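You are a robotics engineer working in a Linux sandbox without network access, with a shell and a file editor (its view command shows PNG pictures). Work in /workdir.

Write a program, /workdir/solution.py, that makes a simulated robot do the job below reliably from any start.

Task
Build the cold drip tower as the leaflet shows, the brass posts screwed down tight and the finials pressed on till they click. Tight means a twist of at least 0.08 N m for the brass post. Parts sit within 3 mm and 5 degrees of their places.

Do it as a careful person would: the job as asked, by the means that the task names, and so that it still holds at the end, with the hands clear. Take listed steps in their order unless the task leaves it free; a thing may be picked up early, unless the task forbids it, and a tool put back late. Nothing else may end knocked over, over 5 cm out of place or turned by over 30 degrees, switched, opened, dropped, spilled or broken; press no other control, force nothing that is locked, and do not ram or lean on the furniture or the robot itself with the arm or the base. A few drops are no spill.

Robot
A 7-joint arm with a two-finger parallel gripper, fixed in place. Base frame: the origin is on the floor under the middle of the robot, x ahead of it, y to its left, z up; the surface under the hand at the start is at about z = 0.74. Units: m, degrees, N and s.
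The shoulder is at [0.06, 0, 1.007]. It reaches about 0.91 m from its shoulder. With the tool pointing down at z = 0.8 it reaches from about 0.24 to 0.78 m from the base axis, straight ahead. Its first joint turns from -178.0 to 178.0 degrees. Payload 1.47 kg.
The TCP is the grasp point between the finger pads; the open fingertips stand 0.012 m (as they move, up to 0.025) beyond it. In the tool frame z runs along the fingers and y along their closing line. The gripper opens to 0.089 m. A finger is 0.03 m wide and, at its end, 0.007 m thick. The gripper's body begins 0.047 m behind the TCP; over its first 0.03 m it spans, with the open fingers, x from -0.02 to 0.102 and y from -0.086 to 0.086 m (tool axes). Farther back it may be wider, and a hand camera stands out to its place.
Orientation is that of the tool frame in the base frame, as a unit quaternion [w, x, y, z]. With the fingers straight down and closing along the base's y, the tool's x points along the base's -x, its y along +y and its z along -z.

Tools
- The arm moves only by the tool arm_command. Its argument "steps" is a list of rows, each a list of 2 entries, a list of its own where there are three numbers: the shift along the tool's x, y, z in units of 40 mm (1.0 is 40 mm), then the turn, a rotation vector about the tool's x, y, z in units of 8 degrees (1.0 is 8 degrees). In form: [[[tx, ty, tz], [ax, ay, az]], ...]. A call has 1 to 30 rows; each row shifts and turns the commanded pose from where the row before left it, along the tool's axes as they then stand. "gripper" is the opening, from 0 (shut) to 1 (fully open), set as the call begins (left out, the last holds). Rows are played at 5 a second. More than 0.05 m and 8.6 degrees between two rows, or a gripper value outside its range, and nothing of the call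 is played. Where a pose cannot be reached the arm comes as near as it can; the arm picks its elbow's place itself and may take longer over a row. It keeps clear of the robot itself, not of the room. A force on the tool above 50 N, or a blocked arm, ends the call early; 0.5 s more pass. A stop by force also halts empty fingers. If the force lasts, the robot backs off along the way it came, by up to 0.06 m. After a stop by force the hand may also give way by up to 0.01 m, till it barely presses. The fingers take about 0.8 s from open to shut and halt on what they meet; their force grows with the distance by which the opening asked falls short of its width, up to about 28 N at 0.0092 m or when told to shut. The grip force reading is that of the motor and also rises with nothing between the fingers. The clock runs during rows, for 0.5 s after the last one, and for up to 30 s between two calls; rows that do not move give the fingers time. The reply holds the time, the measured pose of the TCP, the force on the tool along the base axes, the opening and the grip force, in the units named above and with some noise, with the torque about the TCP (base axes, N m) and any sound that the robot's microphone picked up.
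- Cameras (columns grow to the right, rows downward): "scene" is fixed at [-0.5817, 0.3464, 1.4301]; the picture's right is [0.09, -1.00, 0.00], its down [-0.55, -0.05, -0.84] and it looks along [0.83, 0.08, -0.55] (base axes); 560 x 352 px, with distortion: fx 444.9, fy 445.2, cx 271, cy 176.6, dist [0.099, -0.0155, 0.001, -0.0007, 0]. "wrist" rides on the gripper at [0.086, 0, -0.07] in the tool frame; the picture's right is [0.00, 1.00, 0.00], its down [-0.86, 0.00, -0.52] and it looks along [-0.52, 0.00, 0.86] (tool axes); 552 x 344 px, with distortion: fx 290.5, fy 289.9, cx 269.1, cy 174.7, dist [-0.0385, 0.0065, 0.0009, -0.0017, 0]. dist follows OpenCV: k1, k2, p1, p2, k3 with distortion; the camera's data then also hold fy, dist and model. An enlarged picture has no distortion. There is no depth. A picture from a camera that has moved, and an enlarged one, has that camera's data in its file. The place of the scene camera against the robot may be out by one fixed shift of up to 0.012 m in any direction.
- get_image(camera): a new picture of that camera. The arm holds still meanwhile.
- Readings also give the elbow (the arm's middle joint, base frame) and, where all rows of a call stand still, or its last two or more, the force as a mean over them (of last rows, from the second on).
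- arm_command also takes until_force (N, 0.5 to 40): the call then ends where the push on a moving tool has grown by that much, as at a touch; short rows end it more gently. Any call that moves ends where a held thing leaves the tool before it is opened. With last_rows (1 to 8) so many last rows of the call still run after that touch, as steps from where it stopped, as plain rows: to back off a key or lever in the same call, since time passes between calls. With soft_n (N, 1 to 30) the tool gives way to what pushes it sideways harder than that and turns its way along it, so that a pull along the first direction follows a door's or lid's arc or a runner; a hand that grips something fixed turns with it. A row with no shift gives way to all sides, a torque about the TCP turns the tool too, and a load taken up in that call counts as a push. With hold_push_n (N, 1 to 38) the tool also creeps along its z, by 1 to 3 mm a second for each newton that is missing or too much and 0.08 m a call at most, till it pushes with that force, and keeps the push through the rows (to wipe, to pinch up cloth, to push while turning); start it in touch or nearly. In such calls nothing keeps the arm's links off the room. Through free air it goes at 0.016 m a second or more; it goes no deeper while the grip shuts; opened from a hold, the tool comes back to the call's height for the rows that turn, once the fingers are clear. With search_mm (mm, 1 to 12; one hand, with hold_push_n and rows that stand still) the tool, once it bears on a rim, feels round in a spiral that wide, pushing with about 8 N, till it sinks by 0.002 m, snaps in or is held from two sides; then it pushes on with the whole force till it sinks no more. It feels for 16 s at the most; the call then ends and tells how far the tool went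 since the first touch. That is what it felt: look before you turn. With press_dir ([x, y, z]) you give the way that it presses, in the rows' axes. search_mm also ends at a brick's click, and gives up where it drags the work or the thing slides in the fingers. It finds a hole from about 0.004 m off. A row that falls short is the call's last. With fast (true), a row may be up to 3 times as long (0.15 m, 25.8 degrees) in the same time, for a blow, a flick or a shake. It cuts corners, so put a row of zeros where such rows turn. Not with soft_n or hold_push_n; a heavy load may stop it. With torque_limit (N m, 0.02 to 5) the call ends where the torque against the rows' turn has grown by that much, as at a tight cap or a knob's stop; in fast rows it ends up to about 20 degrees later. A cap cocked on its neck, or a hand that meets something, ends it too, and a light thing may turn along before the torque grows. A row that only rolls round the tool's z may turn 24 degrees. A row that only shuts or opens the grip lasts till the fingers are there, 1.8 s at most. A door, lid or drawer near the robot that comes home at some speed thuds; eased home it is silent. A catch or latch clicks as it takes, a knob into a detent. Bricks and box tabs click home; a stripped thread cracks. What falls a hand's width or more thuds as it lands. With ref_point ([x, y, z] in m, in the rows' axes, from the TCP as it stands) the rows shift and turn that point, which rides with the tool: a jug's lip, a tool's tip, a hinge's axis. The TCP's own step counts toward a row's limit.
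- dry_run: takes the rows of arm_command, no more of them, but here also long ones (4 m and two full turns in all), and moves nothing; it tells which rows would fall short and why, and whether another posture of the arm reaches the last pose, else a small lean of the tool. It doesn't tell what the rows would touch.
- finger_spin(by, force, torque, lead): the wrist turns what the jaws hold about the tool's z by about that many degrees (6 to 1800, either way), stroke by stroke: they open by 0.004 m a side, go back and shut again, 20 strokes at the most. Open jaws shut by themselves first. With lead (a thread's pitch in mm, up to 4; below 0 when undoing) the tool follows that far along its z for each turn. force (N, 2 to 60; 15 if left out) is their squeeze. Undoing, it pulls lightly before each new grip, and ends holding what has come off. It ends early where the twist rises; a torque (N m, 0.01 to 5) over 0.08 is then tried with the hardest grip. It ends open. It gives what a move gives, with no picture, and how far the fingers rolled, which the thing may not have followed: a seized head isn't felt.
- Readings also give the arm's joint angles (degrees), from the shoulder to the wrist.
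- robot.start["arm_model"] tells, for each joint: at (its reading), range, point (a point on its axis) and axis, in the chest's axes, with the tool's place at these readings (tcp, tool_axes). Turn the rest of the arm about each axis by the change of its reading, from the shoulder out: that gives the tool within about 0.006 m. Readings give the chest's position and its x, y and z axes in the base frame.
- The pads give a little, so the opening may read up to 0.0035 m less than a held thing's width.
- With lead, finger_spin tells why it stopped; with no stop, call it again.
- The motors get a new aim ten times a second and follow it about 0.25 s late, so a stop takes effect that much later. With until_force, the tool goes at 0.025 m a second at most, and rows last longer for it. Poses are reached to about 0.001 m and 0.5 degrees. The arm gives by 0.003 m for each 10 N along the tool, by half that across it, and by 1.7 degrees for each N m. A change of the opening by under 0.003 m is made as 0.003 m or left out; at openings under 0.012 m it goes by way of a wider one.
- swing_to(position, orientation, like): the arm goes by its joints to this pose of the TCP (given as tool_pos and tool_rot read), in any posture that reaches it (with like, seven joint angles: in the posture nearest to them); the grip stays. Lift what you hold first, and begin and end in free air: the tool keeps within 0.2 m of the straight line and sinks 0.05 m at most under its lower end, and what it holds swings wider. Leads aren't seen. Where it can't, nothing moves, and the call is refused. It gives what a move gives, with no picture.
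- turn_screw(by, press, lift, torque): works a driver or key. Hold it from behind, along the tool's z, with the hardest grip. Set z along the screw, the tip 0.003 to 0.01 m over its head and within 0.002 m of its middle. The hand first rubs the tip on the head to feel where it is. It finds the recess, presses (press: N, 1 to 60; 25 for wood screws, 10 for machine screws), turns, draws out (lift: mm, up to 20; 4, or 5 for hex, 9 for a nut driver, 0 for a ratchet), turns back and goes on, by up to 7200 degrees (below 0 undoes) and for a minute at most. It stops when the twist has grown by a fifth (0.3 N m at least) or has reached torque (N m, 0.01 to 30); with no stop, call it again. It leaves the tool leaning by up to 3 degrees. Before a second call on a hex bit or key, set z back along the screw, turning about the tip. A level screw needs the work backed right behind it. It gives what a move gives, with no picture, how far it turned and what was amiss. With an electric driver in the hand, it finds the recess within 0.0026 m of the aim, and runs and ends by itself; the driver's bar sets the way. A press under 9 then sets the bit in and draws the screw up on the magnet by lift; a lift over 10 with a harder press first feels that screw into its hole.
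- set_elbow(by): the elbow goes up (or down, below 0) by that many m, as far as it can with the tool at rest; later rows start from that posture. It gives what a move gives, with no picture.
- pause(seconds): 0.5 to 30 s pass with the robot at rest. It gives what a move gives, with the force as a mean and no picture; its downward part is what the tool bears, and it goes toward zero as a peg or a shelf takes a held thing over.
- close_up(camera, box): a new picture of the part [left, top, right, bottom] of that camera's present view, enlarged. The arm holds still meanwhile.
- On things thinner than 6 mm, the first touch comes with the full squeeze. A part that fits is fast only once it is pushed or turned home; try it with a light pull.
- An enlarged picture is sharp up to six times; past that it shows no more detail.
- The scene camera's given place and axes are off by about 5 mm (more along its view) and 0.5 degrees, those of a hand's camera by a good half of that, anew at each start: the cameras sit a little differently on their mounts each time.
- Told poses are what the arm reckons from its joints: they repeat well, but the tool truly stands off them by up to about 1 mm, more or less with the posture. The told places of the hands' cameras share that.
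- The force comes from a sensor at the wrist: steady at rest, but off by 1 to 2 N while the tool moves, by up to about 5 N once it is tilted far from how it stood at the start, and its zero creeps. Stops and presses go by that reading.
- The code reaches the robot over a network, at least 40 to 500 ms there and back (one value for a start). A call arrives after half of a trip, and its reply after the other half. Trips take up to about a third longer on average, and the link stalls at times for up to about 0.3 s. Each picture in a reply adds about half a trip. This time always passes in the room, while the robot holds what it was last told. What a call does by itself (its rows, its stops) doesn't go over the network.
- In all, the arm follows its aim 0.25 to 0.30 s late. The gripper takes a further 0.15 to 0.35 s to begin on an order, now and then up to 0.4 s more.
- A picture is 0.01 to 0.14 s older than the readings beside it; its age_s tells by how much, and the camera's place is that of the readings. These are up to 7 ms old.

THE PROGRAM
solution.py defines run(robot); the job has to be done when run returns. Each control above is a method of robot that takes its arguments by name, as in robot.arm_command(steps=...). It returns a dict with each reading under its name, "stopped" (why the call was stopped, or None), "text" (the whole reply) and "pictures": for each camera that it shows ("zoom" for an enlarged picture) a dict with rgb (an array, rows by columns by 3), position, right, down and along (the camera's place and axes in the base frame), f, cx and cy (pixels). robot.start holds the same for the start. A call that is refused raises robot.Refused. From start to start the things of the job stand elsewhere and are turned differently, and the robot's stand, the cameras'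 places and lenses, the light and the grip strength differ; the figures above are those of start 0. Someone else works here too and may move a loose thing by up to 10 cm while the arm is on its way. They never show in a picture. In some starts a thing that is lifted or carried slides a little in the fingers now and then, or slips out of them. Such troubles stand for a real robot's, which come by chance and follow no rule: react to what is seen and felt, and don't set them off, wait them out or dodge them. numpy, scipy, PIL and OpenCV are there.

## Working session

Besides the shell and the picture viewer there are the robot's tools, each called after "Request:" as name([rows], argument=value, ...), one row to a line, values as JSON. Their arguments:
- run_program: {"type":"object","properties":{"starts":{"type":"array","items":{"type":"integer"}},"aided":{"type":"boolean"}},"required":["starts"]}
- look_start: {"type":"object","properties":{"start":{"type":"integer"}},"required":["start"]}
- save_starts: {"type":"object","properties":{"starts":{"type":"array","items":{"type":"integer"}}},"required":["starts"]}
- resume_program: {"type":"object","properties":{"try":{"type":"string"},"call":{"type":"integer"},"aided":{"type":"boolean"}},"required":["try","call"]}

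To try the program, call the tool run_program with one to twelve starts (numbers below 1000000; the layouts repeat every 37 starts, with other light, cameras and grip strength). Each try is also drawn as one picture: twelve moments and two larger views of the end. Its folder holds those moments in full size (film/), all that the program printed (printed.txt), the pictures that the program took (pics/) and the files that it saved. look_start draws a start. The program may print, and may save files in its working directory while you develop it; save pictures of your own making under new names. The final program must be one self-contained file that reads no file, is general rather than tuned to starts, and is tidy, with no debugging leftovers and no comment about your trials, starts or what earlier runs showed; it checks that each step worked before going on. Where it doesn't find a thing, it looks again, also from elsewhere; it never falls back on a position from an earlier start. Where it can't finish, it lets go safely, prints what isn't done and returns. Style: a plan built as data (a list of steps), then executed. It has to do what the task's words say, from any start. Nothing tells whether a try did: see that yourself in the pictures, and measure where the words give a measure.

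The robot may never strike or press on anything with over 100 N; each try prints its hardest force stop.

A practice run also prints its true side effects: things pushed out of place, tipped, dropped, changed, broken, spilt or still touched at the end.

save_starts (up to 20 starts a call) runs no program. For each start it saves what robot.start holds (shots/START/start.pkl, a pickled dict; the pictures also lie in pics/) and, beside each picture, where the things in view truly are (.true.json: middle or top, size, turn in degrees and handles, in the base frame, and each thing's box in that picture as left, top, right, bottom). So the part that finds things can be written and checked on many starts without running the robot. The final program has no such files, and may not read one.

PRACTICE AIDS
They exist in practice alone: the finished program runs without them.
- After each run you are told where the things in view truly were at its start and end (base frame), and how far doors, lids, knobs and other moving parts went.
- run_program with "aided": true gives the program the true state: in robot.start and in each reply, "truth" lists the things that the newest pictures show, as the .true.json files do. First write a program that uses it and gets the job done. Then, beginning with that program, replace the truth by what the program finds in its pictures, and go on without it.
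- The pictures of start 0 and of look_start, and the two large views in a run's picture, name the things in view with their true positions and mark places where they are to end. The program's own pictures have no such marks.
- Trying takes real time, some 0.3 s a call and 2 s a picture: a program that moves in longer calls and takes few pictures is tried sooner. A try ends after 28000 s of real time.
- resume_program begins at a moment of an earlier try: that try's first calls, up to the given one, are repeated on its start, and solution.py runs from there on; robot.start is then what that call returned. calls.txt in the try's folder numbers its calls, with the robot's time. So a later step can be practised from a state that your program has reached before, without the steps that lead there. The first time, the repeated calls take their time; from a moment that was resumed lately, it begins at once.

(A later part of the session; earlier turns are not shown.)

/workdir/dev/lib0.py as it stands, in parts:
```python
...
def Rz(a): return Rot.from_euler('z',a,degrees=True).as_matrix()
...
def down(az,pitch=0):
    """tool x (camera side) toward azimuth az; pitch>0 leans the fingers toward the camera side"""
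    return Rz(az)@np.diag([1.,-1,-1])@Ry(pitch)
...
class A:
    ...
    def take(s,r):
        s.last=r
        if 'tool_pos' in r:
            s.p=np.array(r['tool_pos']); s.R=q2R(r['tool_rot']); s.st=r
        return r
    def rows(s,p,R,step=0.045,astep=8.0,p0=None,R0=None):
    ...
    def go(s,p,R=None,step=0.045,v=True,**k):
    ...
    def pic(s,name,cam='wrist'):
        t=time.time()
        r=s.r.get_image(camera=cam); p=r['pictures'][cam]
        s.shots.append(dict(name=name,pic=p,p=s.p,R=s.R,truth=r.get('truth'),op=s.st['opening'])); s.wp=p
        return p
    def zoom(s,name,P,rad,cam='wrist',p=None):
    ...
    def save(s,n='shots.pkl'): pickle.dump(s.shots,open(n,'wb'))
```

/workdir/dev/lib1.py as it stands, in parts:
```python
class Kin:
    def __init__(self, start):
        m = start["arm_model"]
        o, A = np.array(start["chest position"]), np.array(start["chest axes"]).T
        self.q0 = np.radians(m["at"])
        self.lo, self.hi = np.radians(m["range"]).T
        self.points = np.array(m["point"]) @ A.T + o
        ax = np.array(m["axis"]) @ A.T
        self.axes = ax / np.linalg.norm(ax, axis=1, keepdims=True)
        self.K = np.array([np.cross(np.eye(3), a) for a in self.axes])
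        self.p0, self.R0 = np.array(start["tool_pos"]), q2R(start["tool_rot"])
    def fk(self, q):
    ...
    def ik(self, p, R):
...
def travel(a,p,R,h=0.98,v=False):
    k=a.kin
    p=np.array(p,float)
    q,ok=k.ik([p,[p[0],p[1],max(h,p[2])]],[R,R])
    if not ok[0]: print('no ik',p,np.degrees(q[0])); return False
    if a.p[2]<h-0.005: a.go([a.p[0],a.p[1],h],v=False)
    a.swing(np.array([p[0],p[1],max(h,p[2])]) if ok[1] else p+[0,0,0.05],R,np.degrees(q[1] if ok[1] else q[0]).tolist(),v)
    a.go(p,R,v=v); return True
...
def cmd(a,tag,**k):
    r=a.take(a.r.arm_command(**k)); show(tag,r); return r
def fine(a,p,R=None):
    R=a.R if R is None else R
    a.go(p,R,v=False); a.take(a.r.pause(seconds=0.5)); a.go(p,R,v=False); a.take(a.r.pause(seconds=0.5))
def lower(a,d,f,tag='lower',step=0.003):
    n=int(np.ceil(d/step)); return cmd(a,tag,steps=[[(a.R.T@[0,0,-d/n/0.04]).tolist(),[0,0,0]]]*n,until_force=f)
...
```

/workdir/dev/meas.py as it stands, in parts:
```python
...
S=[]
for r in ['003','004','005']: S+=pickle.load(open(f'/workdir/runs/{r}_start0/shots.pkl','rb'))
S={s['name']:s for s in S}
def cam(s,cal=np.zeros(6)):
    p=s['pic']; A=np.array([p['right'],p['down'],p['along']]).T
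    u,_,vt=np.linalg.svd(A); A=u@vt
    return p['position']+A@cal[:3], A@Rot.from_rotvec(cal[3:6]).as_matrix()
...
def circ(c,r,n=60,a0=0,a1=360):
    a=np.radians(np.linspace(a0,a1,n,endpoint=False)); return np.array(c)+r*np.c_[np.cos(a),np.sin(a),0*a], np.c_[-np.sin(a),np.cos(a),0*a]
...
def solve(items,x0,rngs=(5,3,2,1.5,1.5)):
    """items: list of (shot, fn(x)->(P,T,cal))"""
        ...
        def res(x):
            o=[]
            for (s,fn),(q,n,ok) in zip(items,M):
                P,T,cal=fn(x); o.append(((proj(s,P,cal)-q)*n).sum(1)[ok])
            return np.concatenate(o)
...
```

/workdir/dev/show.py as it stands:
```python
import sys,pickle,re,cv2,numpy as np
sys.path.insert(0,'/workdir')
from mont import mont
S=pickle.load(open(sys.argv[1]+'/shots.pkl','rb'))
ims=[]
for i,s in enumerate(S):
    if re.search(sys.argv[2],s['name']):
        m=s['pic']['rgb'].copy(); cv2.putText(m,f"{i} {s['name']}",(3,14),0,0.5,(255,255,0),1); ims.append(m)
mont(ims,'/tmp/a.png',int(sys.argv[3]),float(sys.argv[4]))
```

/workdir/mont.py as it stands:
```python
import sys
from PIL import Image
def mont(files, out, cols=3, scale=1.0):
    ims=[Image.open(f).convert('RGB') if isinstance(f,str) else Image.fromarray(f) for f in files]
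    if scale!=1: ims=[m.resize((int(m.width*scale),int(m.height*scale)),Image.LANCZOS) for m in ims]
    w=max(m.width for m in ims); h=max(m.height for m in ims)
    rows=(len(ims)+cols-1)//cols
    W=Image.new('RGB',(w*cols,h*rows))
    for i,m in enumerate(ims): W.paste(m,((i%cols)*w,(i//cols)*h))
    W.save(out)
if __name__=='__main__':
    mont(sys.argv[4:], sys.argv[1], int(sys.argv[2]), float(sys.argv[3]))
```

```bash
cd /workdir; D=$(ls -d runs/* | tail -1); cut -c1-420 $D/printed.txt | head -32; python3 dev/show.py $D '^[^c]' 4 0.8
```

```text
grip 0.089 0.0887 0.2 [0.0, -0.1, 0.0] [0.261, 0.4804, 0.7802] 49.9
lower stopped in row 11: the force on the tool changed by as much as was asked; the commanded pose now lies on the row's line, as far along as the tool got {'t': 52.8, 'tool_pos': [0.261, 0.4806, 0.7528], 'force': [0.1, -0.5, 0.2], 'ft_torque': [0.03, 0.01, 0.0], 'opening': 0.0887, 'finger_force': 0.1, 'joint angles': [66.7, 28.8, 0.6, 116.9, -0.7, 34.2, 68.1], 'stopped in row 11': "the force on the tool changed by a
p None {'t': 54.5, 'tool_pos': [0.261, 0.4806, 0.7529], 'force': [-0.1, -0.4, -0.2], 'mean force': [0.12, -0.43, -0.13], 'ft_torque': [0.04, -0.01, -0.01], 'opening': 0.0887, 'finger_force': 0.0, 'joint angles': [66.8, 28.8, 0.6, 116.9, -0.7, 34.2, 68.2]}
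grip 0.05 0.05 0.1 [0.3, -0.2, -0.2] [0.2603, 0.4794, 0.7801] 57.7
lower stopped in row 8: the force on the tool changed by as much as was asked; the commanded pose now lies on the row's line, as far along as the tool got {'t': 59.9, 'tool_pos': [0.2601, 0.4797, 0.7635], 'force': [-0.3, -0.4, 0.2], 'ft_torque': [0.01, -0.02, 0.0], 'opening': 0.05, 'finger_force': 0.1, 'joint angles': [66.6, 27.3, 0.8, 117.2, -0.8, 35.4, 68.2], 'stopped in row 8': "the force on the tool changed by as
p None {'t': 61.6, 'tool_pos': [0.2602, 0.4798, 0.7635], 'force': [-0.1, -0.3, -0.2], 'mean force': [-0.29, -0.37, -0.08], 'ft_torque': [0.01, -0.01, 0.0], 'opening': 0.05, 'finger_force': 0.3, 'joint angles': [66.6, 27.2, 0.8, 117.2, -0.8, 35.4, 68.3]}
grip 0.02 0.0201 0.0 [-0.2, -0.3, -0.2] [0.2598, 0.4795, 0.7797] 64.8
lower stopped in row 7: the force on the tool changed by as much as was asked; the commanded pose now lies on the row's line, as far along as the tool got {'t': 66.9, 'tool_pos': [0.2597, 0.4795, 0.7658], 'force': [-0.3, -0.1, 0.8], 'ft_torque': [-0.04, -0.03, 0.0], 'opening': 0.0201, 'finger_force': 0.5, 'joint angles': [66.5, 26.9, 0.9, 117.2, -0.9, 35.7, 68.3], 'stopped in row 7': "the force on the tool changed by
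p None {'t': 68.6, 'tool_pos': [0.2597, 0.4796, 0.7659], 'force': [-0.3, -0.1, 0.4], 'mean force': [-0.2, -0.22, 0.29], 'ft_torque': [-0.01, -0.03, 0.0], 'opening': 0.0201, 'finger_force': 0.0, 'joint angles': [66.5, 26.9, 0.9, 117.3, -0.9, 35.6, 68.4]}
grip 0.0 0.0 22.4 [0.0, -0.1, -0.1] [0.26, 0.4803, 0.7795] 72.0
lower stopped in row 7: the force on the tool changed by as much as was asked; the commanded pose now lies on the row's line, as far along as the tool got {'t': 74.1, 'tool_pos': [0.2603, 0.4804, 0.7648], 'force': [-0.2, -0.2, 0.3], 'ft_torque': [0.01, -0.02, 0.01], 'opening': 0.0, 'finger_force': 22.5, 'joint angles': [66.4, 27.2, 1.0, 117.0, -0.9, 35.6, 68.4], 'stopped in row 7': "the force on the tool changed by a
p None {'t': 75.8, 'tool_pos': [0.2603, 0.4803, 0.7649], 'force': [0.0, -0.2, -0.3], 'mean force': [0.01, 0.0, -0.09], 'ft_torque': [0.02, 0.0, 0.0], 'opening': 0.0, 'finger_force': 22.8, 'joint angles': [66.5, 27.1, 1.0, 117.1, -1.0, 35.6, 68.4]}
grip 0.04 0.0399 0.0 [-0.2, 0.0, -0.3] [0.2605, 0.4801, 0.8144] 79.2
grip 0 0.018 27.8 [0.1, -0.2, 0.2] [0.1585, 0.5882, 0.8399] 94.2
go [0.158 0.588 0.86 ] err [-0.4  0.3  0.3] [-0.0001  0.0001 -0.1529] F [-0.5, -0.1, -1.4] T [0.02, -0.09, -0.01] op 0.018 28.1 stop None t 96.2 1.8 [77.8, 30.2, 3.4, 93.7, -1.9, 56.1, -149.6] ["joints allow a turn about the tool's z of"] []
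go [0.158 0.588 0.97 ] err [0.4 0.2 0.6] [-0.0497  0.1033  0.0001] F [0.0, 0.2, -1.3] T [-0.02, -0.01, -0.01] op 0.018 27.7 stop None t 97.6 1.2 [76.3, 24.8, 5.3, 83.5, -2.2, 71.7, -149.4] ["joints allow a turn about the tool's z of"] []
  truth [('brass post', [0.103, 0.632, 0.807], -39.0, 0), ('brass post', [0.158, 0.587, 0.937], -39.0, 1)]
[0.294  0.3845 0.764 ]
lower stopped in row 8: the force on the tool changed by as much as was asked; the commanded pose now lies on the row's line, as far along as the tool got {'t': 109.4, 'tool_pos': [0.2939, 0.3844, 0.8555], 'force': [-0.3, -0.1, -0.2], 'ft_torque': [-0.01, -0.05, -0.01], 'opening': 0.018, 'finger_force': 27.8, 'joint angles': [63.4, 5.5, -4.8, 130.2, 0.8, 44.6, -91.9], 'stopped in row 8': "the force on the tool change
p None {'t': 111.1, 'tool_pos': [0.2939, 0.3844, 0.8555], 'force': [-0.3, 0.0, -0.1], 'mean force': [-0.32, -0.1, -0.32], 'ft_torque': [-0.01, -0.05, -0.01], 'opening': 0.018, 'finger_force': 28.1, 'joint angles': [63.4, 5.5, -4.8, 130.2, 0.8, 44.6, -91.9]}
  truth [('brass post', [0.103, 0.632, 0.807], -39.0, 0), ('brass post', [0.293, 0.384, 0.823], -121.0, 0)]
search stopped in row 5: it sank and bears again, or is held from two sides; the commanded pose is now the measured one {'t': 117.6, 'tool_pos': [0.2932, 0.3827, 0.8554], 'force': [-1.7, -2.2, 0.8], 'mean force': [-1.07, -1.85, 5.97], 'ft_torque': [0.0, -0.07, -0.02], 'opening': 0.018, 'finger_force': 27.6, 'joint angles': [62.8, 4.9, -4.2, 131.2, 0.8, 43.6, -92.3], 'the tool went since the first touch': [-0.001, -0.
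t: 117.6
tool_pos: [0.2932, 0.3827, 0.8554]
tool_rot: [-0.001, 0.256, 0.967, 0.004]
force: [-1.7, -2.2, 0.8]
mean force: [-1.07, -1.85, 5.97]
ft_torque: [0.0, -0.07, -0.02]
opening: 0.018
finger_force: 27.6
joint angles: [62.8, 4.9, -4.2, 131.2, 0.8, 43.6, -92.3]
elbow: [0.099, 0.067, 1.2941]
```

View /tmp/a.png

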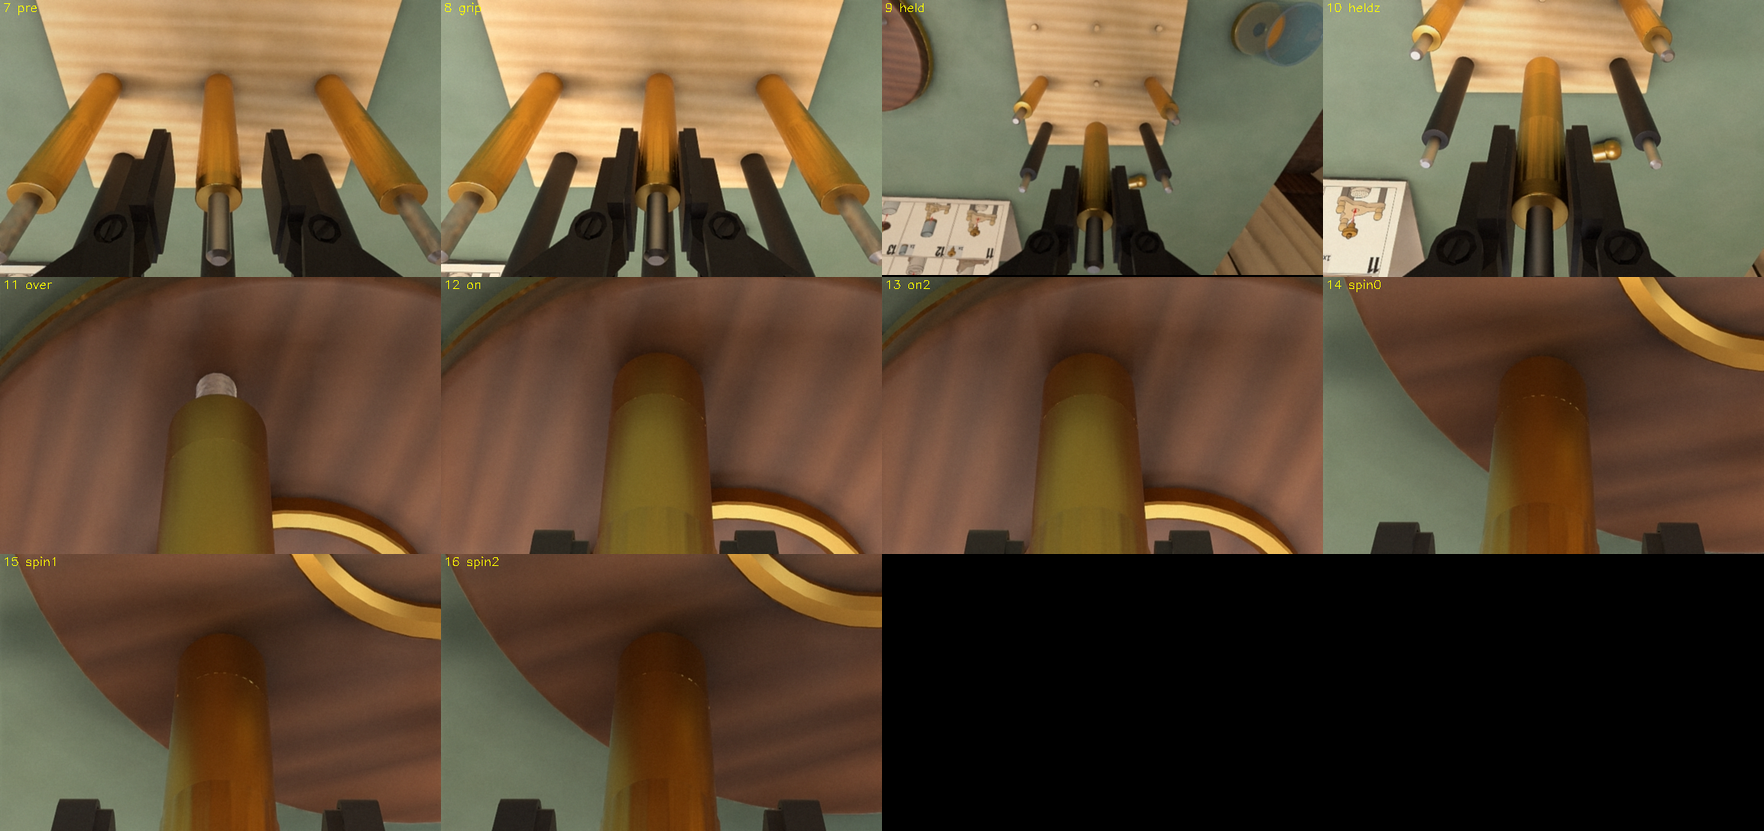

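```bash
cd /workdir; sed -i "s/for r in \['003','004','005'\]/for r in ['003','004','005','006']/" dev/meas.py; cat > /tmp/t.py <<'EOF'
import sys; sys.path.insert(0,'/workdir/dev')
from meas import *
names=[n for n in S if n.startswith('basez') or n.startswith('cal')]
x0=[0.002,0,-0.003,0,-0.004,0]+[0.3537,0.3679,0.0345,0.770,np.radians(44.5),0.062,0.777,0.003,0.0843,0.7623,0.031]
def mk(n,kind,i=0):
    c,_=cam(S[n]); az=np.degrees(np.arctan2(c[1]-0.3675,c[0]-0.354)); top=np.hypot(c[1]-0.3675,c[0]-0.354)<0.08
    def f(x):
        if kind=='ring': P,T=circ([x[6],x[7],x[9]],x[8],80,*((0,360) if top else (az+80,az+280)))
        if kind=='stud': a=x[10]+i*2*np.pi/3; P,T=circ([x[6]+x[11]*np.cos(a),x[7]+x[11]*np.sin(a),x[12]],x[13],16)
        if kind=='out': P,T=circ([x[6],x[7],x[15]],x[14],80,*((0,360) if top else (az+100,az+260)))
        if kind=='in': P,T=circ([x[6],x[7],x[9]],x[16],60,*((0,360) if top else (az-80,az+80)))
        return P,T,x[:6]
    return S[n],f
import meas
ls=meas.least_squares
def ls2(res,x,**k):
    xx=x.copy(); return ls(lambda y:np.r_[res(y),(y-xx)*50],x,**k)
meas.least_squares=ls2
it=[mk(n,k) for n in names for k in ['ring','out']]
x,r,M=solve(it,x0,(7,5,3,2)); print(x*1000,np.median(np.abs(r)))
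it+=[mk(n,'stud',i) for n in names for i in range(3)]+[mk(n,'in') for n in names]
x,r,M=solve(it,x,(4,3,2,1.5,1.5)); print(x*1000,np.median(np.abs(r)),np.degrees(x[3:6]),np.degrees(x[10]))
np.save('/tmp/cal0.npy',x[:6])
for n in names:
    sub=[(s,(lambda d,f=f:f(np.r_[x[:6],x[6]+d[0],x[7]+d[1],x[8:]]))) for s,f in it if s is S[n]]
    d,r,_=solve(sub,[0,0],(1.5,1.5)); print(n,d*1000,np.median(np.abs(r)))
EOF
python3 /tmp/t.py
```

```text
[  0.3483  -1.1123  -4.8874  -1.3867   5.4044  -4.5172 353.8848 368.1275  34.5524 770.3339 776.6715  62.     777.       3.      84.3825 763.0732  31.    ] 0.222314513533089
[  0.3656  -1.0985  -4.7916  -1.2214   5.4477  -4.719  353.8752 368.1046  34.5401 770.2709 785.0895  62.0554 777.3429   3.0287  84.3445 763.0237  31.101 ] 0.2117114525841328 [-0.07    0.3121 -0.2704] 44.98231573670269
basez_120_0 [ 0.4343 -0.0295] 0.20695091124942344
basez_120_40 [-0.4178 -0.0881] 0.10544041209490419
basez_60_40 [-0.2814 -0.0746] 0.10561502428567007
basez_0_40 [0.115  0.0451] 0.11152527432060486
basez_-60_40 [ 0.1875 -0.1421] 0.10442000299923306
basez_-110_40 [0.2311 0.2413] 0.1241662652423244
basez_-110_0 [-0.3827  0.0999] 0.1849438989386108
cal0 [-0.0278 -0.0601] 0.0980928763244193
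cal1 [0.0718 0.054 ] 0.12216519026224991
cal2 [0.0477 0.0311] 0.12239391989014783
cal3 [0.0048 0.0696] 0.10573896804162554
cal4 [-0.042  -0.1148] 0.0940297936655594
cal5 [-0.3398  0.1121] 0.18558203073516222
cal6 [ 0.247  -0.1292] 0.16400369470949694
```

```bash
cd /workdir; cat > dev/e4.py <<'EOF'
def show(tag,r):
    ex={k:v for k,v in r.items() if k not in ('stopped','text','truth','pictures','tool_rot','chest position','chest axes','elbow',"joints allow a turn about the tool's z of",'t','joint angles','ft_torque','finger_force') and not k.startswith('stopped in')}
    print(tag,(r['stopped'] or '')[:70],*[f'{k}={v}' for k,v in ex.items()])
def tip(w): return 0.0126+np.sqrt(0.055**2-(0.035465-(0.0887-w)/2)**2)-0.042039
def truth(a,name):
    r=a.r.get_image(camera='scene'); print('  truth',[(t['centre'],t['yaw'],t['tilt']) for t in r['truth'] if name in t['name']])
def grip(a,w,n=4): return a.take(a.r.arm_command(steps=[Z]*n,gripper=float(np.clip(w/0.089,0,1))))
def run(robot):
    a=A(robot); a.kin=Kin(robot.start)
    B=np.array([0.3539,0.3681,0.]); ST=[B+0.062*np.array([np.cos(t),np.sin(t),0]) for t in np.radians([45,165,285])]
    up=lambda z:np.array([0,0,z])
    def pp(name,xy,z0,zg,w,az,dst,z1,az1,h,depth,push=0,spin=False,off=0):
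        R=down(az); R1=down(az1); dz=zg+tip(w)
        P=np.array([*xy,z0+dz])-R[:,0]*off; Q=dst+up(z1+dz)-R1[:,0]*off
        grip(a,min(w+0.022,0.089)); travel(a,P+up(0.05),R,h=h); fine(a,P); r=grip(a,0,5); a.go(P+up(0.03),step=0.01,v=False); a.go([P[0],P[1],h],v=False); print(name,'held',a.st['opening'],a.st['force']); a.pic(name+'_held')
        travel(a,Q+up(depth+0.01),R1,h=h); fine(a,Q+up(depth+0.003)); a.pic(name+'_over')
        lower(a,depth+0.006,5); print('   left mm',np.round((a.p-Q)*1000,1))
        if push: cmd(a,'push',steps=[Z]*8,hold_push_n=push); print('   left mm',np.round((a.p-Q)*1000,1))
        if spin: show('spin',a.take(robot.finger_spin(by=1800,lead=1.25,torque=0.12,force=20)))
        grip(a,min(w+0.012,0.089)); a.go(a.p+up(0.06),a.R,v=False); a.pic(name+'_done'); truth(a,name.split('_')[0])
    try:
        truth(a,'brass post')
        a.go(a.p+up(0.08),v=False)
        pp('brass post_2',(0.103,0.632),0.752,0.063,0.018,-129+10,ST[0],0.764,100,0.98,0.013,spin=True)
        pp('brass post_3',(0.2125,0.544),0.752,0.063,0.018,141,ST[2],0.764,100,0.98,0.013,spin=True)
        pp('flask',(0.562,0.065),0.74,0.063,0.039,100,B,0.764,105,0.99,0.007)
        c=np.array([0.57,0.306])-0.0155*np.array([np.cos(np.radians(59)),np.sin(np.radians(59))])
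        pp('walnut yoke',c,0.74,0.002,0.026,119,B,0.852,105,0.95,0.023,off=0.048)
        pp('brew',(0.412,0.129),0.74,0.045,0.054,100,B,0.852,105,1.0,0.014)
        pp('sieve',(0.443,0.232),0.74,0.034,0.054,100,B,0.888,105,1.02,0.034)
        pp('spreader',(0.293,0.231),0.74,0.0075,0.048,100,B,0.926,105,1.02,0.008)
        for i,xy in enumerate([(0.144,0.683),(0.199,0.639),(0.253,0.595)]):
            pp(f'black post_{i}',xy,0.752,0.08,0.018,141,ST[i],0.864,100,1.08,0.012,push=15)
        c=np.array([0.764,0.1])-0.0155*np.array([np.cos(np.radians(54)),np.sin(np.radians(54))])
        pp('maple yoke',c,0.74,0.002,0.026,-6,B,0.969,-15,1.04,0.023,off=0.048)
    finally:
        a.save()
EOF
cat dev/lib0.py dev/lib1.py dev/e4.py > solution.py; tail -3 runs/006_start0/calls.txt
```

```text
89 213.2 s finger_spin
90 213.4 s close_up
91 213.7 s get_image
```

Request:
resume_program(try="006_start0", call=89, aided=true)

```text
start 0: the program crashed; ended at 218 s after 5 calls; force stops 0; side effects: none; picture: runs/007_start0/film.png
truly, at the start (base frame, m): black post middle [0.144, 0.683, 0.816], turned -39.0 degrees; black post middle [0.199, 0.639, 0.816], turned -39.0 degrees; black post middle [0.253, 0.595, 0.816], turned -39.0 degrees; walnut yoke middle [0.57, 0.306, 0.746], turned -31.0 degrees; maple yoke middle [0.764, 0.1, 0.746], turned -36.0 degrees; amber flask middle [0.562, 0.065, 0.776], turned -99.0 degrees; brew cylinder middle [0.412, 0.129, 0.774], turned 85.0 degrees; steel sieve middle [0.443, 0.232, 0.761], turned 5.0 degrees; china spreader middle [0.293, 0.231, 0.748], turned -95.0 degrees; drip valve middle [0.174, 0.32, 0.764], turned 13.0 degrees; water cylinder middle [-0.033, 0.657, 0.774], turned -159.0 degrees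; walnut lid middle [0.005, 0.508, 0.754], turned -109.0 degrees; brass post middle [0.103, 0.632, 0.807], turned -39.0 degrees; brass finial middle [0.209, 0.763, 0.75], turned -90.0 degrees; brass post middle [0.158, 0.588, 0.807], turned -39.0 degrees; brass finial middle [0.188, 0.425, 0.75], turned -136.0 degrees
truly, at the end (base frame, m): black post middle [0.144, 0.683, 0.816], turned -39.0 degrees; black post middle [0.199, 0.639, 0.816], turned -39.0 degrees; black post middle [0.253, 0.595, 0.816], turned -39.0 degrees; walnut yoke middle [0.57, 0.306, 0.746], turned -31.0 degrees; maple yoke middle [0.764, 0.1, 0.746], turned -36.0 degrees; amber flask middle [0.562, 0.065, 0.776], turned -99.0 degrees; brew cylinder middle [0.412, 0.129, 0.774], turned 85.0 degrees; steel sieve middle [0.443, 0.232, 0.761], turned 5.0 degrees; china spreader middle [0.293, 0.231, 0.748], turned -95.0 degrees; drip valve middle [0.174, 0.32, 0.764], turned 13.0 degrees; water cylinder middle [-0.033, 0.657, 0.774], turned -159.0 degrees; walnut lid middle [0.005, 0.508, 0.754], turned -109.0 degrees; brass post middle [0.103, 0.632, 0.807], turned -39.0 degrees; brass finial middle [0.209, 0.763, 0.75], turned -90.0 degrees; brass post middle [0.293, 0.383, 0.82], turned -117.0 degrees; brass finial middle [0.188, 0.425, 0.75], turned -136.0 degrees
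  truth [([0.103, 0.632, 0.807], -39.0, 0), ([0.293, 0.383, 0.82], -117.0, 0)]
Traceback (most recent call last):
  File "solution.py", line 154, in run
    pp('brass post_2',(0.103,0.632),0.752,0.063,0.018,-129+10,ST[0],0.764,100,0.98,0.013,spin=True)
    ~~^^^^^^^^^^^^^^^^^^^^^^^^^^^^^^^^^^^^^^^^^^^^^^^^^^^^^^^^^^^^^^^^^^^^^^^^^^^^^^^^^^^^^^^^^^^^^
  File "solution.py", line 145, in pp
    grip(a,min(w+0.022,0.089)); travel(a,P+up(0.05),R,h=h); fine(a,P); r=grip(a,0,5); a.go(P+up(0.03),step=0.01,v=False); a.go([P[0],P[1],h],v=False); print(name,'held',a.st['opening'],a.st['force']); a.pic(name+'_held')
                                ~~~~~~^^^^^^^^^^^^^^^^^^^^
  File "solution.py", line 116, in travel
    a.swing(np.array([p[0],p[1],max(h,p[2])]) if ok[1] else p+[0,0,0.05],R,np.degrees(q[1] if ok[1] else q[0]).tolist(),v)
    ~~~~~~~^^^^^^^^^^^^^^^^^^^^^^^^^^^^^^^^^^^^^^^^^^^^^^^^^^^^^^^^^^^^^^^^^^^^^^^^^^^^^^^^^^^^^^^^^^^^^^^^^^^^^^^^^^^^^^^
  File "solution.py", line 46, in swing
    r=s.take(s.r.swing_to(position=[float(x) for x in p],orientation=R2q(R),**k))
             ~~~~~~~~~~~~^^^^^^^^^^^^^^^^^^^^^^^^^^^^^^^^^^^^^^^^^^^^^^^^^^^^^^^
Refused: it found no way there; nothing moved
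```

```bash
cd /workdir; cat >> dev/lib1.py <<'EOF'
def travel(a,p,R,h=0.98,v=False):
    k=a.kin; p=np.array(p,float); top=np.array([p[0],p[1],max(h,p[2])])
    q,ok=k.ik([p,top],[R,R])
    if not ok[0]: print('no ik',p,np.degrees(q[0])); raise SystemExit
    if a.p[2]<h-0.005: a.go([a.p[0],a.p[1],h],v=False)
    q0=np.radians(a.st['joint angles']); q1=q[1]
    P,Rs,_,_=k.fk(np.linspace(q0,q1,50))
    n=int(max(np.linalg.norm(np.diff(P,axis=0),axis=1).max()*49/0.043,np.degrees((Rot.from_matrix(Rs[:-1]).inv()*Rot.from_matrix(Rs[1:])).magnitude().max())*49/7.5))+1
    P,Rs,_,_=k.fk(np.linspace(q0,q1,n+1)); rows=[]
    for i in range(n): rows+=a.rows(P[i+1],Rs[i+1],p0=P[i],R0=Rs[i])
    for i in range(0,len(rows),30):
        r=a.take(a.r.arm_command(steps=rows[i:i+30]))
        if r['stopped']: print('STOP',r['stopped'])
    a.go(p,R,v=v)
    d=np.array(a.st['joint angles'])-np.degrees(q[0])
    if np.abs(d).max()>15 or np.linalg.norm(a.p-p)>0.003: print('  posture',a.st['joint angles'],np.round(np.degrees(q[0])),a.p-p)
    return True
EOF
sed -i 's/def show(tag,r):/def show(tag,r):/' dev/e4.py; cat dev/lib0.py dev/lib1.py dev/e4.py > solution.py
```

```text
(no output)
```

Request:
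resume_program(try="006_start0", call=89, aided=true)

```text
start 0: the program ran to its end; ended at 235 s after 14 calls; force stops 0; side effects: none; picture: runs/008_start0/film.png
truly, at the start (base frame, m): black post middle [0.144, 0.683, 0.816], turned -39.0 degrees; black post middle [0.199, 0.639, 0.816], turned -39.0 degrees; black post middle [0.253, 0.595, 0.816], turned -39.0 degrees; walnut yoke middle [0.57, 0.306, 0.746], turned -31.0 degrees; maple yoke middle [0.764, 0.1, 0.746], turned -36.0 degrees; amber flask middle [0.562, 0.065, 0.776], turned -99.0 degrees; brew cylinder middle [0.412, 0.129, 0.774], turned 85.0 degrees; steel sieve middle [0.443, 0.232, 0.761], turned 5.0 degrees; china spreader middle [0.293, 0.231, 0.748], turned -95.0 degrees; drip valve middle [0.174, 0.32, 0.764], turned 13.0 degrees; water cylinder middle [-0.033, 0.657, 0.774], turned -159.0 degrees; walnut lid middle [0.005, 0.508, 0.754], turned -109.0 degrees; brass post middle [0.103, 0.632, 0.807], turned -39.0 degrees; brass finial middle [0.209, 0.763, 0.75], turned -90.0 degrees; brass post middle [0.158, 0.588, 0.807], turned -39.0 degrees; brass finial middle [0.188, 0.425, 0.75], turned -136.0 degrees
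truly, at the end (base frame, m): black post middle [0.144, 0.683, 0.816], turned -39.0 degrees; black post middle [0.199, 0.639, 0.816], turned -39.0 degrees; black post middle [0.253, 0.595, 0.816], turned -39.0 degrees; walnut yoke middle [0.57, 0.306, 0.746], turned -31.0 degrees; maple yoke middle [0.764, 0.1, 0.746], turned -36.0 degrees; amber flask middle [0.562, 0.065, 0.776], turned -99.0 degrees; brew cylinder middle [0.412, 0.129, 0.774], turned 85.0 degrees; steel sieve middle [0.443, 0.232, 0.761], turned 5.0 degrees; china spreader middle [0.293, 0.231, 0.748], turned -95.0 degrees; drip valve middle [0.174, 0.32, 0.764], turned 13.0 degrees; water cylinder middle [-0.033, 0.657, 0.774], turned -159.0 degrees; walnut lid middle [0.005, 0.508, 0.754], turned -109.0 degrees; brass post middle [0.103, 0.632, 0.807], turned -39.0 degrees; brass finial middle [0.209, 0.763, 0.75], turned -90.0 degrees; brass post middle [0.293, 0.383, 0.82], turned -117.0 degrees; brass finial middle [0.188, 0.425, 0.75], turned -136.0 degrees
  truth [([0.103, 0.632, 0.807], -39.0, 0), ([0.293, 0.383, 0.82], -117.0, 0)]
  posture [115.5, 35.8, -43.1, 87.3, 25.4, 67.1, 175.3] [ 99. -11.   0. 119.   1.  71.  64.] [ 0.0312 -0.0337  0.0165]
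brass post_2 held 0.0 [0.1, -0.1, -0.3]
no ik [0.3977 0.4119 0.8756] [ 66.5829 -31.1466   0.     138.8195   0.6429  71.4695 172.1171]
```

```bash
cd /workdir; D=$(ls -d runs/* | tail -1); cut -c1-260 $D/printed.txt | sed 's/the force on the tool changed by as much as was ask/F/' | head -48; python3 dev/show.py $D 'over|done' 5 0.7
```

```text
  truth [([0.103, 0.632, 0.807], -39.0, 0), ([0.293, 0.383, 0.82], -117.0, 0)]
  posture [115.5, 35.8, -43.1, 87.3, 25.4, 67.1, 175.3] [ 99. -11.   0. 119.   1.  71.  64.] [ 0.0312 -0.0337  0.0165]
brass post_2 held 0.0 [0.1, -0.1, -0.3]
no ik [0.3977 0.4119 0.8756] [ 66.5829 -31.1466   0.     138.8195   0.6429  71.4695 172.1171]Traceback (most recent call last):
  File "/workdir/dev/show.py", line 9, in <module>
    mont(ims,'/tmp/a.png',int(sys.argv[3]),float(sys.argv[4]))
    ~~~~^^^^^^^^^^^^^^^^^^^^^^^^^^^^^^^^^^^^^^^^^^^^^^^^^^^^^^
  File "/workdir/mont.py", line 6, in mont
    w=max(m.width for m in ims); h=max(m.height for m in ims)
ValueError: max() iterable argument is empty
```

View /tmp/a.png

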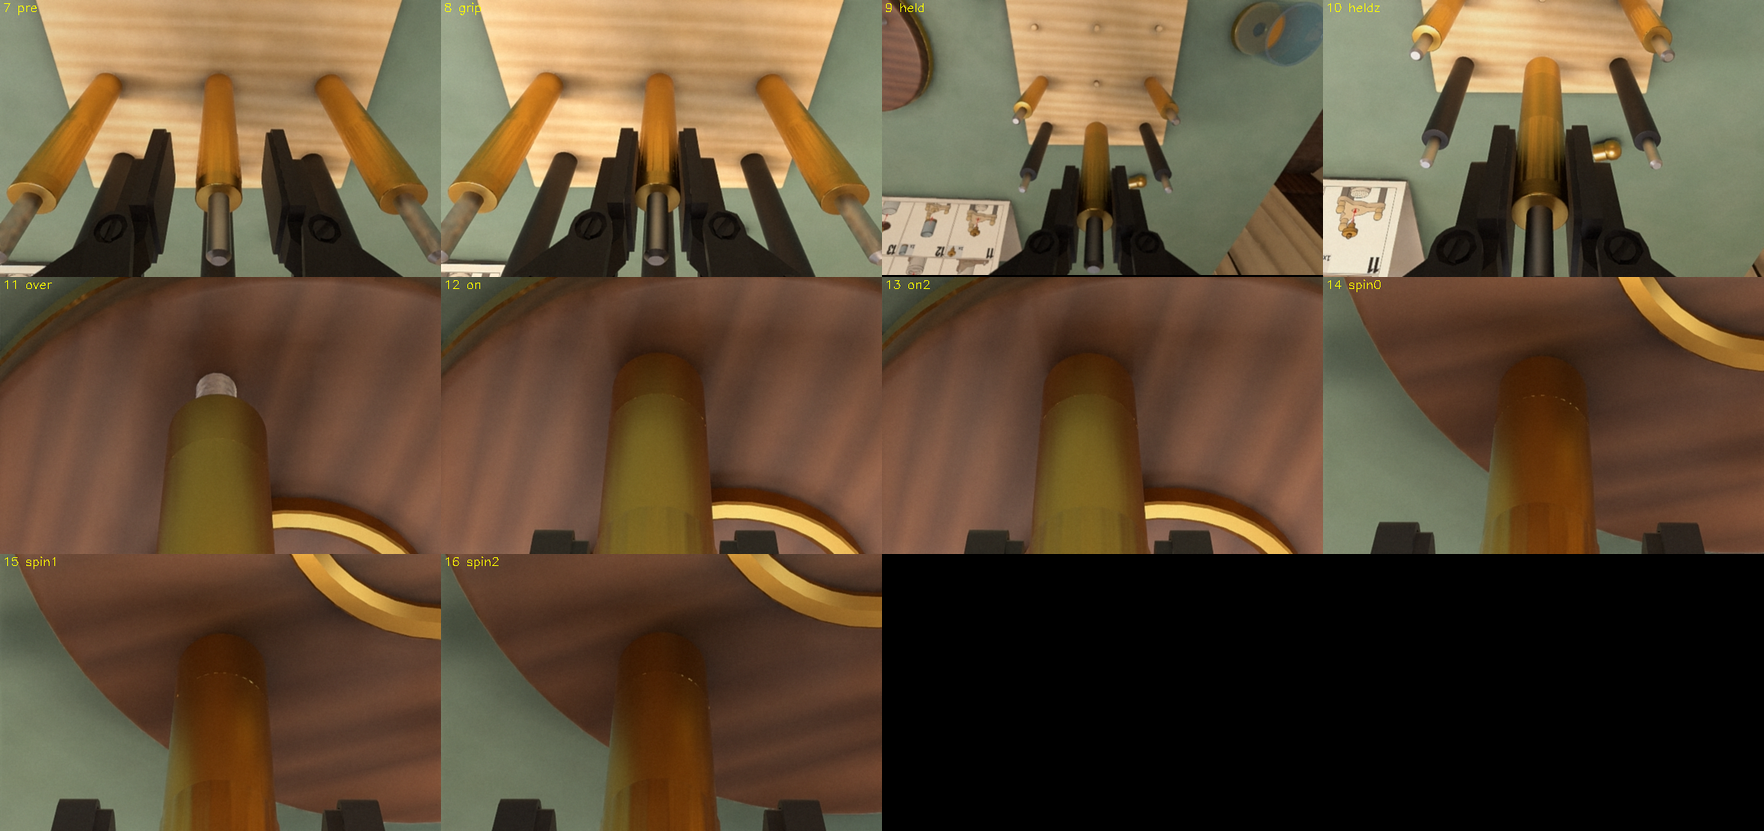

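```bash
cd /workdir; sed -i 's/        self.p0, self.R0 = np.array(start\["tool_pos"\]), q2R(start\["tool_rot"\])/        self.p0, self.R0 = A @ m["tcp"] + o, Rot.from_matrix(A @ np.array(m["tool_axes"]).T).as_matrix()/' dev/lib1.py;  cat dev/lib0.py dev/lib1.py dev/e4.py > solution.py
```

```text
(no output)
```

Request:
resume_program(try="006_start0", call=89, aided=true)

```text
start 0: the program ran to its end; ended at 731 s after 273 calls; force stops 0; side effects: none; picture: runs/009_start0/film.png
truly, at the start (base frame, m): black post middle [0.144, 0.683, 0.816], turned -39.0 degrees; black post middle [0.199, 0.639, 0.816], turned -39.0 degrees; black post middle [0.253, 0.595, 0.816], turned -39.0 degrees; walnut yoke middle [0.57, 0.306, 0.746], turned -31.0 degrees; maple yoke middle [0.764, 0.1, 0.746], turned -36.0 degrees; amber flask middle [0.562, 0.065, 0.776], turned -99.0 degrees; brew cylinder middle [0.412, 0.129, 0.774], turned 85.0 degrees; steel sieve middle [0.443, 0.232, 0.761], turned 5.0 degrees; china spreader middle [0.293, 0.231, 0.748], turned -95.0 degrees; drip valve middle [0.174, 0.32, 0.764], turned 13.0 degrees; water cylinder middle [-0.033, 0.657, 0.774], turned -159.0 degrees; walnut lid middle [0.005, 0.508, 0.754], turned -109.0 degrees; brass post middle [0.103, 0.632, 0.807], turned -39.0 degrees; brass finial middle [0.209, 0.763, 0.75], turned -90.0 degrees; brass post middle [0.158, 0.588, 0.807], turned -39.0 degrees; brass finial middle [0.188, 0.425, 0.75], turned -136.0 degrees
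truly, at the end (base frame, m): black post middle [0.397, 0.411, 0.928], turned -80.0 degrees; black post middle [0.294, 0.383, 0.928], turned -80.0 degrees; black post middle [0.37, 0.308, 0.928], turned -80.0 degrees; walnut yoke middle [0.365, 0.379, 0.858], turned -45.0 degrees; maple yoke middle [0.365, 0.379, 0.975], turned -45.0 degrees; amber flask middle [0.353, 0.368, 0.8], turned -94.0 degrees; brew cylinder middle [0.354, 0.368, 0.884], turned 90.0 degrees; steel sieve middle [0.354, 0.369, 0.906], turned 9.0 degrees; china spreader middle [0.354, 0.368, 0.928], turned -89.0 degrees; drip valve middle [0.174, 0.32, 0.764], turned 13.0 degrees; water cylinder middle [-0.033, 0.657, 0.774], turned -159.0 degrees; walnut lid middle [0.005, 0.508, 0.754], turned -109.0 degrees; brass post middle [0.397, 0.412, 0.82], turned -176.0 degrees; brass finial middle [0.209, 0.763, 0.75], turned -90.0 degrees; brass post middle [0.293, 0.383, 0.82], turned -117.0 degrees; brass finial middle [0.188, 0.425, 0.75], turned -136.0 degrees
.1, 25.2, 115.7, -0.1, 63.9, -53.6] [ 51.   0.   0. 116.  -0.  64. -54.] [ 0.0005  0.001  -0.0008]
lower  tool_pos=[0.3539, 0.3679, 0.9539] force=[-0.2, 0.4, -0.6] opening=0.0476
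   left mm [ 0.  -0.2 -3. ]
  truth [([0.354, 0.368, 0.928], -89.0, 0)]
  posture [69.4, 54.3, 30.0, 50.2, -24.3, 80.6, -48.4] [ 83.  51.   0.  51.  -0.  78. -58.] [-0.0012 -0.0003 -0.001 ]
black post_0 held 0.018 [-0.3, 0.0, -1.1]
  posture [36.2, 11.6, 16.0, 99.1, -3.5, 69.7, -46.9] [ 51.  11.   0.  99.  -0.  70. -49.] [0.0001 0.0003 0.    ]
lower stopped in row 7: the force on the tool changed by as much as was aske tool_pos=[0.3973, 0.4121, 0.9699] force=[-0.2, 0.1, 0.4] opening=0.018
   left mm [-0.4  0.2  0.3]
push  tool_pos=[0.3978, 0.4126, 0.9699] force=[-3.2, -2.4, 13.2] mean force=[-2.88, -2.39, 12.32] opening=0.018
   left mm [0.1 0.7 0.3]
  truth [([0.397, 0.411, 0.928], -80.0, 0), ([0.199, 0.639, 0.816], -39.0, 0), ([0.253, 0.594, 0.816], -39.0, 0)]
  posture [61.0, 43.2, 26.7, 68.8, -18.5, 72.5, -53.9] [ 78.  40.   0.  69.  -0.  70. -63.] [-0.0006 -0.0008 -0.0012]
black post_1 held 0.018 [-0.2, 0.1, -0.6]
  posture [42.9, -4.8, 15.3, 118.0, 1.3, 66.6, -42.5] [ 59.  -5.   0. 118.  -0.  67. -41.] [-0.0002  0.0003  0.0006]
lower stopped in row 5: the force on the tool changed by as much as was aske tool_pos=[0.2936, 0.3849, 0.9781] force=[-0.2, 0.2, -0.8] opening=0.018
   left mm [-0.4  0.8  8.5]
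push  tool_pos=[0.2941, 0.3858, 0.9695] force=[-3.5, -3.1, 14.5] mean force=[-2.62, -2.67, 10.31] opening=0.018
   left mm [ 0.1  1.7 -0.1]
  truth [([0.397, 0.411, 0.928], -80.0, 0), ([0.294, 0.383, 0.928], -80.0, 0), ([0.253, 0.594, 0.816], -39.0, 0)]
  posture [54.9, 35.4, 23.7, 80.0, -14.8, 67.4, -60.7] [ 72.  33.   0.  81.  -0.  66. -69.] [0.0018 0.0005 0.0026]
black post_2 held 0.018 [-0.2, 0.1, -0.8]
lower stopped in row 7: the force on the tool changed by as much as was aske tool_pos=[0.3701, 0.3085, 0.97] force=[-0.3, -0.2, -0.1] opening=0.018
   left mm [0.2 0.3 0.4]
push  tool_pos=[0.3704, 0.3094, 0.9697] force=[-3.2, -4.0, 14.9] mean force=[-3.36, -3.42, 13.12] opening=0.018
   left mm [0.5 1.2 0.1]
  truth [([0.397, 0.411, 0.928], -80.0, 0), ([0.294, 0.383, 0.928], -80.0, 0), ([0.37, 0.308, 0.928], -80.0, 0)]
maple yoke held 0.026 [0.1, -0.1, -0.3]
lower stopped in row 10: the force on the tool changed by as much as was ask tool_pos=[0.3075, 0.3804, 0.9963] force=[0.0, -0.1, 0.4] opening=0.026
   left mm [-0.  -0.1 -0.1]
  truth [([0.365, 0.379, 0.975], -45.0, 0)]
```

```bash
cd /workdir; D=$(ls -d runs/* | tail -1); cut -c1-260 $D/printed.txt | sed 's/the force on the tool changed by as much as was ask/F/' | head -40; python3 dev/show.py $D 'over|done' 5 0.65
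```

```text
  truth [([0.103, 0.632, 0.807], -39.0, 0), ([0.293, 0.383, 0.82], -117.0, 0)]
  posture [56.5, 44.2, 44.1, 77.9, -31.0, 70.2, -137.9] [  86.   36.    0.   79.   -0.   65. -155.] [-0.0005 -0.0002 -0.0004]
brass post_2 held 0.0177 [0.0, 0.1, -2.0]
  posture [32.6, 18.4, 19.8, 110.0, -7.8, 52.8, -44.0] [ 51.  18.   0. 110.   0.  52. -49.] [-0.0004  0.0004  0.0013]
lower stopped in row 5: Fe tool_pos=[0.397, 0.4123, 0.859] force=[-0.7, -0.1, -0.4] opening=0.0177
   left mm [-0.7  0.4  6.4]
spin the twist at the wrist rose to the torque asked for tool_pos=[0.3971, 0.4116, 0.8556] force=[-0.2, -0.4, -0.5] mean force=[0.09, -0.21, -0.39] opening=0.0281 fingers rolled=1059.0 strokes=8
  truth [([0.397, 0.412, 0.82], -176.0, 0), ([0.293, 0.384, 0.82], -117.0, 0)]
  posture [44.5, 26.4, 35.2, 100.0, -17.7, 59.2, -54.9] [ 74.  22.   0. 101.  -0.  57. -67.] [0.0001 0.0005 0.0008]
brass post_3 held 0.018 [0.0, -0.1, -1.8]
  posture [22.1, 1.0, 22.7, 131.9, -0.1, 47.1, -55.2] [ 45.   1.   0. 132.   0.  47. -55.] [-0.0003  0.0004  0.0008]
lower stopped in row 6: Fe tool_pos=[0.37, 0.3075, 0.8572] force=[0.0, -2.3, -1.9] opening=0.018
   left mm [ 0.1 -0.7  4.6]
spin the twist at the wrist rose to the torque asked for tool_pos=[0.37, 0.3078, 0.8526] force=[0.0, 0.1, -0.2] mean force=[-0.14, 0.2, -0.26] opening=0.0281 fingers rolled=1059.0 strokes=8
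  truth [([0.397, 0.412, 0.82], -176.0, 0), ([0.293, 0.383, 0.82], -117.0, 0)]
flask held 0.0393 [-0.1, 0.0, -1.8]
  posture [28.7, 8.1, 23.1, 125.3, -4.1, 47.2, -50.5] [ 51.   8.   0. 125.   0.  47. -54.] [-0.0004 -0.0003 -0.0005]
lower stopped in row 5: Fe tool_pos=[0.3544, 0.369, 0.8515] force=[-0.4, 0.0, 0.5] opening=0.0393
   left mm [ 0.5  0.9 -0. ]
  truth [([0.353, 0.368, 0.8], -94.0, 0)]
walnut yoke held 0.026 [-0.3, 0.2, -0.5]
  posture [22.8, -1.1, 23.5, 127.5, 0.7, 53.4, -59.0] [ 46.  -1.   0. 128.  -0.  53. -59.] [0.0004 0.0013 0.0011]
lower stopped in row 10: F tool_pos=[0.3662, 0.3216, 0.8797] force=[-0.6, 0.3, 0.5] opening=0.026
   left mm [-0.1 -0.1  0.3]
  truth [([0.365, 0.379, 0.858], -45.0, 0)]
brew held 0.052 [0.1, 0.1, -1.1]
  posture [26.8, 2.0, 24.9, 118.9, -1.1, 59.5, -53.1] [ 51.   2.   0. 119.  -0.  59. -54.] [-0.0003  0.0003 -0.0001]
lower  tool_pos=[0.354, 0.3684, 0.9173] force=[0.1, -0.4, 2.0] opening=0.052
   left mm [ 0.1  0.3 -2.2]
  truth [([0.354, 0.368, 0.884], 90.0, 0)]
sieve held 0.0536 [0.1, 0.4, -0.7]
  posture [25.9, -0.7, 25.4, 114.0, 0.4, 66.4, -53.6] [ 51.  -0.   0. 114.  -0.  67. -54.] [-0.0004  0.0005  0.0003]
lower  tool_pos=[0.3542, 0.3684, 0.9407] force=[-0.1, -0.1, 1.0] opening=0.0536
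   left mm [ 0.3  0.3 -3.8]
  truth [([0.354, 0.369, 0.906], 9.0, 0)]
  posture [25.0, -12.2, 20.8, 156.3, 7.4, 35.5, -60.7] [ 45. -12.   0. 157.   0.  35. -55.] [0.0003 0.0003 0.001 ]
spreader held 0.0476 [0.0, 0.1, -1.2]
  posture [26.2, 0.1, 25.2, 115.7, -0.1, 63.9, -53.6] [ 51.   0.   0. 116.  -0.  64. -54.] [ 0.0005  0.001  -0.0008]
lower  tool_pos=[0.3539, 0.3679, 0.9539] force=[-0.2, 0.4, -0.6] opening=0.0476
   left mm [ 0.  -0.2 -3. ]
```

```bash
cd /workdir; python3 - <<'EOF'
s=open('dev/e4.py').read()
i=s.index("    try:\n        truth(a,'brass post')")
s=s[:i]+'''    try:
        a.go(a.p+up(0.05),v=False)
        show('elbow',a.take(robot.set_elbow(by=0.2))); print(a.st['joint angles'])
        h=np.radians(-29); ax=np.array([np.cos(h)*np.sin(np.radians(85)),np.sin(h)*np.sin(np.radians(85)),np.cos(np.radians(85))])
        foot=np.array([0.188,0.425,0.7505])-ax*0.0145
        R=down(151); P=foot+ax*0.0215; P[2]=0.742+tip(0.02)
        grip(a,0.036); travel(a,P+up(0.04),R,h=1.1); fine(a,P); a.zoom('f_pre_over',foot+ax*0.0145,0.025); grip(a,0,5); a.zoom('f_grip_over',foot+ax*0.0145,0.025); a.go(P+up(0.03),step=0.01,v=False); print(a.st['opening']); truth(a,'finial')
        fl=R.T@(foot-P); al=R.T@ax; print(fl,al)
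        a.zoom('f_lift_over',a.p+a.R@(fl+al*0.0145),0.025)
        R0=Rot.align_vectors([[0,0,1]],[al])[0].as_matrix(); best=[]
        for az in range(0,360,15):
            R1=Rz(az)@R0; Q=ST[1]+up(0.981)-R1@fl; q,ok=a.kin.ik([Q+up(0.02)],[R1])
            if ok[0]: print(az,np.round(R1[:,2],2),np.round(np.degrees(q[0]))); best.append((R1[:,2]@(ST[1]-B)/0.062,az))
        az=min(best)[1]; print('az',az); R1=Rz(az)@R0; Q=ST[1]+up(0.981)-R1@fl
        a.go([0.15,0.45,1.15],v=False)
        travel(a,Q+up(0.04),R1,h=1.15); fine(a,Q+up(0.016),R1); a.zoom('f_over',ST[1]+up(0.995),0.03); truth(a,'finial')
        lower(a,0.018,4); print('   left mm',np.round((a.p-Q)*1000,1)); a.zoom('f_on_over',ST[1]+up(0.995),0.03); truth(a,'finial')
        grip(a,0.036); truth(a,'finial'); a.go(a.p-a.R[:,2]*0.04+up(0.03),v=False); grip(a,0)
        T=ST[1]+up(1.010+tip(0)); travel(a,T+up(0.02),down(100),h=1.15); fine(a,T+up(0.012)); a.zoom('f_press_over',ST[1]+up(0.995),0.03)
        lower(a,0.015,3); print('   left mm',np.round((a.p-T)*1000,1))
        for f in (10,20,30,38):
            r=cmd(a,'push',steps=[Z]*8,hold_push_n=f); print('   left mm',np.round((a.p-T)*1000,1)); truth(a,'finial')
        a.go(a.p+up(0.05),v=False); a.zoom('f_done',ST[1]+up(0.995),0.03); a.go([0.2,0.38,1.1],v=False)
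        pp('valve',(0.174,0.32),0.74,0.030,0.038,150,B,0.952,105,1.09,0.03,push=10)
        pp('water',(-0.033,0.657),0.74,0.045,0.058,150,B,0.991,105,1.1,0.012,push=10)
        pp('lid',(0.005,0.508),0.74,0.015,0.020,150,B,1.054,105,1.14,0.007,push=5)
    finally:
        a.save()
'''
open('dev/e5.py','w').write(s)
EOF
cat dev/lib0.py dev/lib1.py dev/e5.py > solution.py; tail -4 runs/009_start0/calls.txt
```

```text
359 728.9 s arm_command
360 730.0 s arm_command
361 730.2 s get_image
362 730.5 s get_image
```

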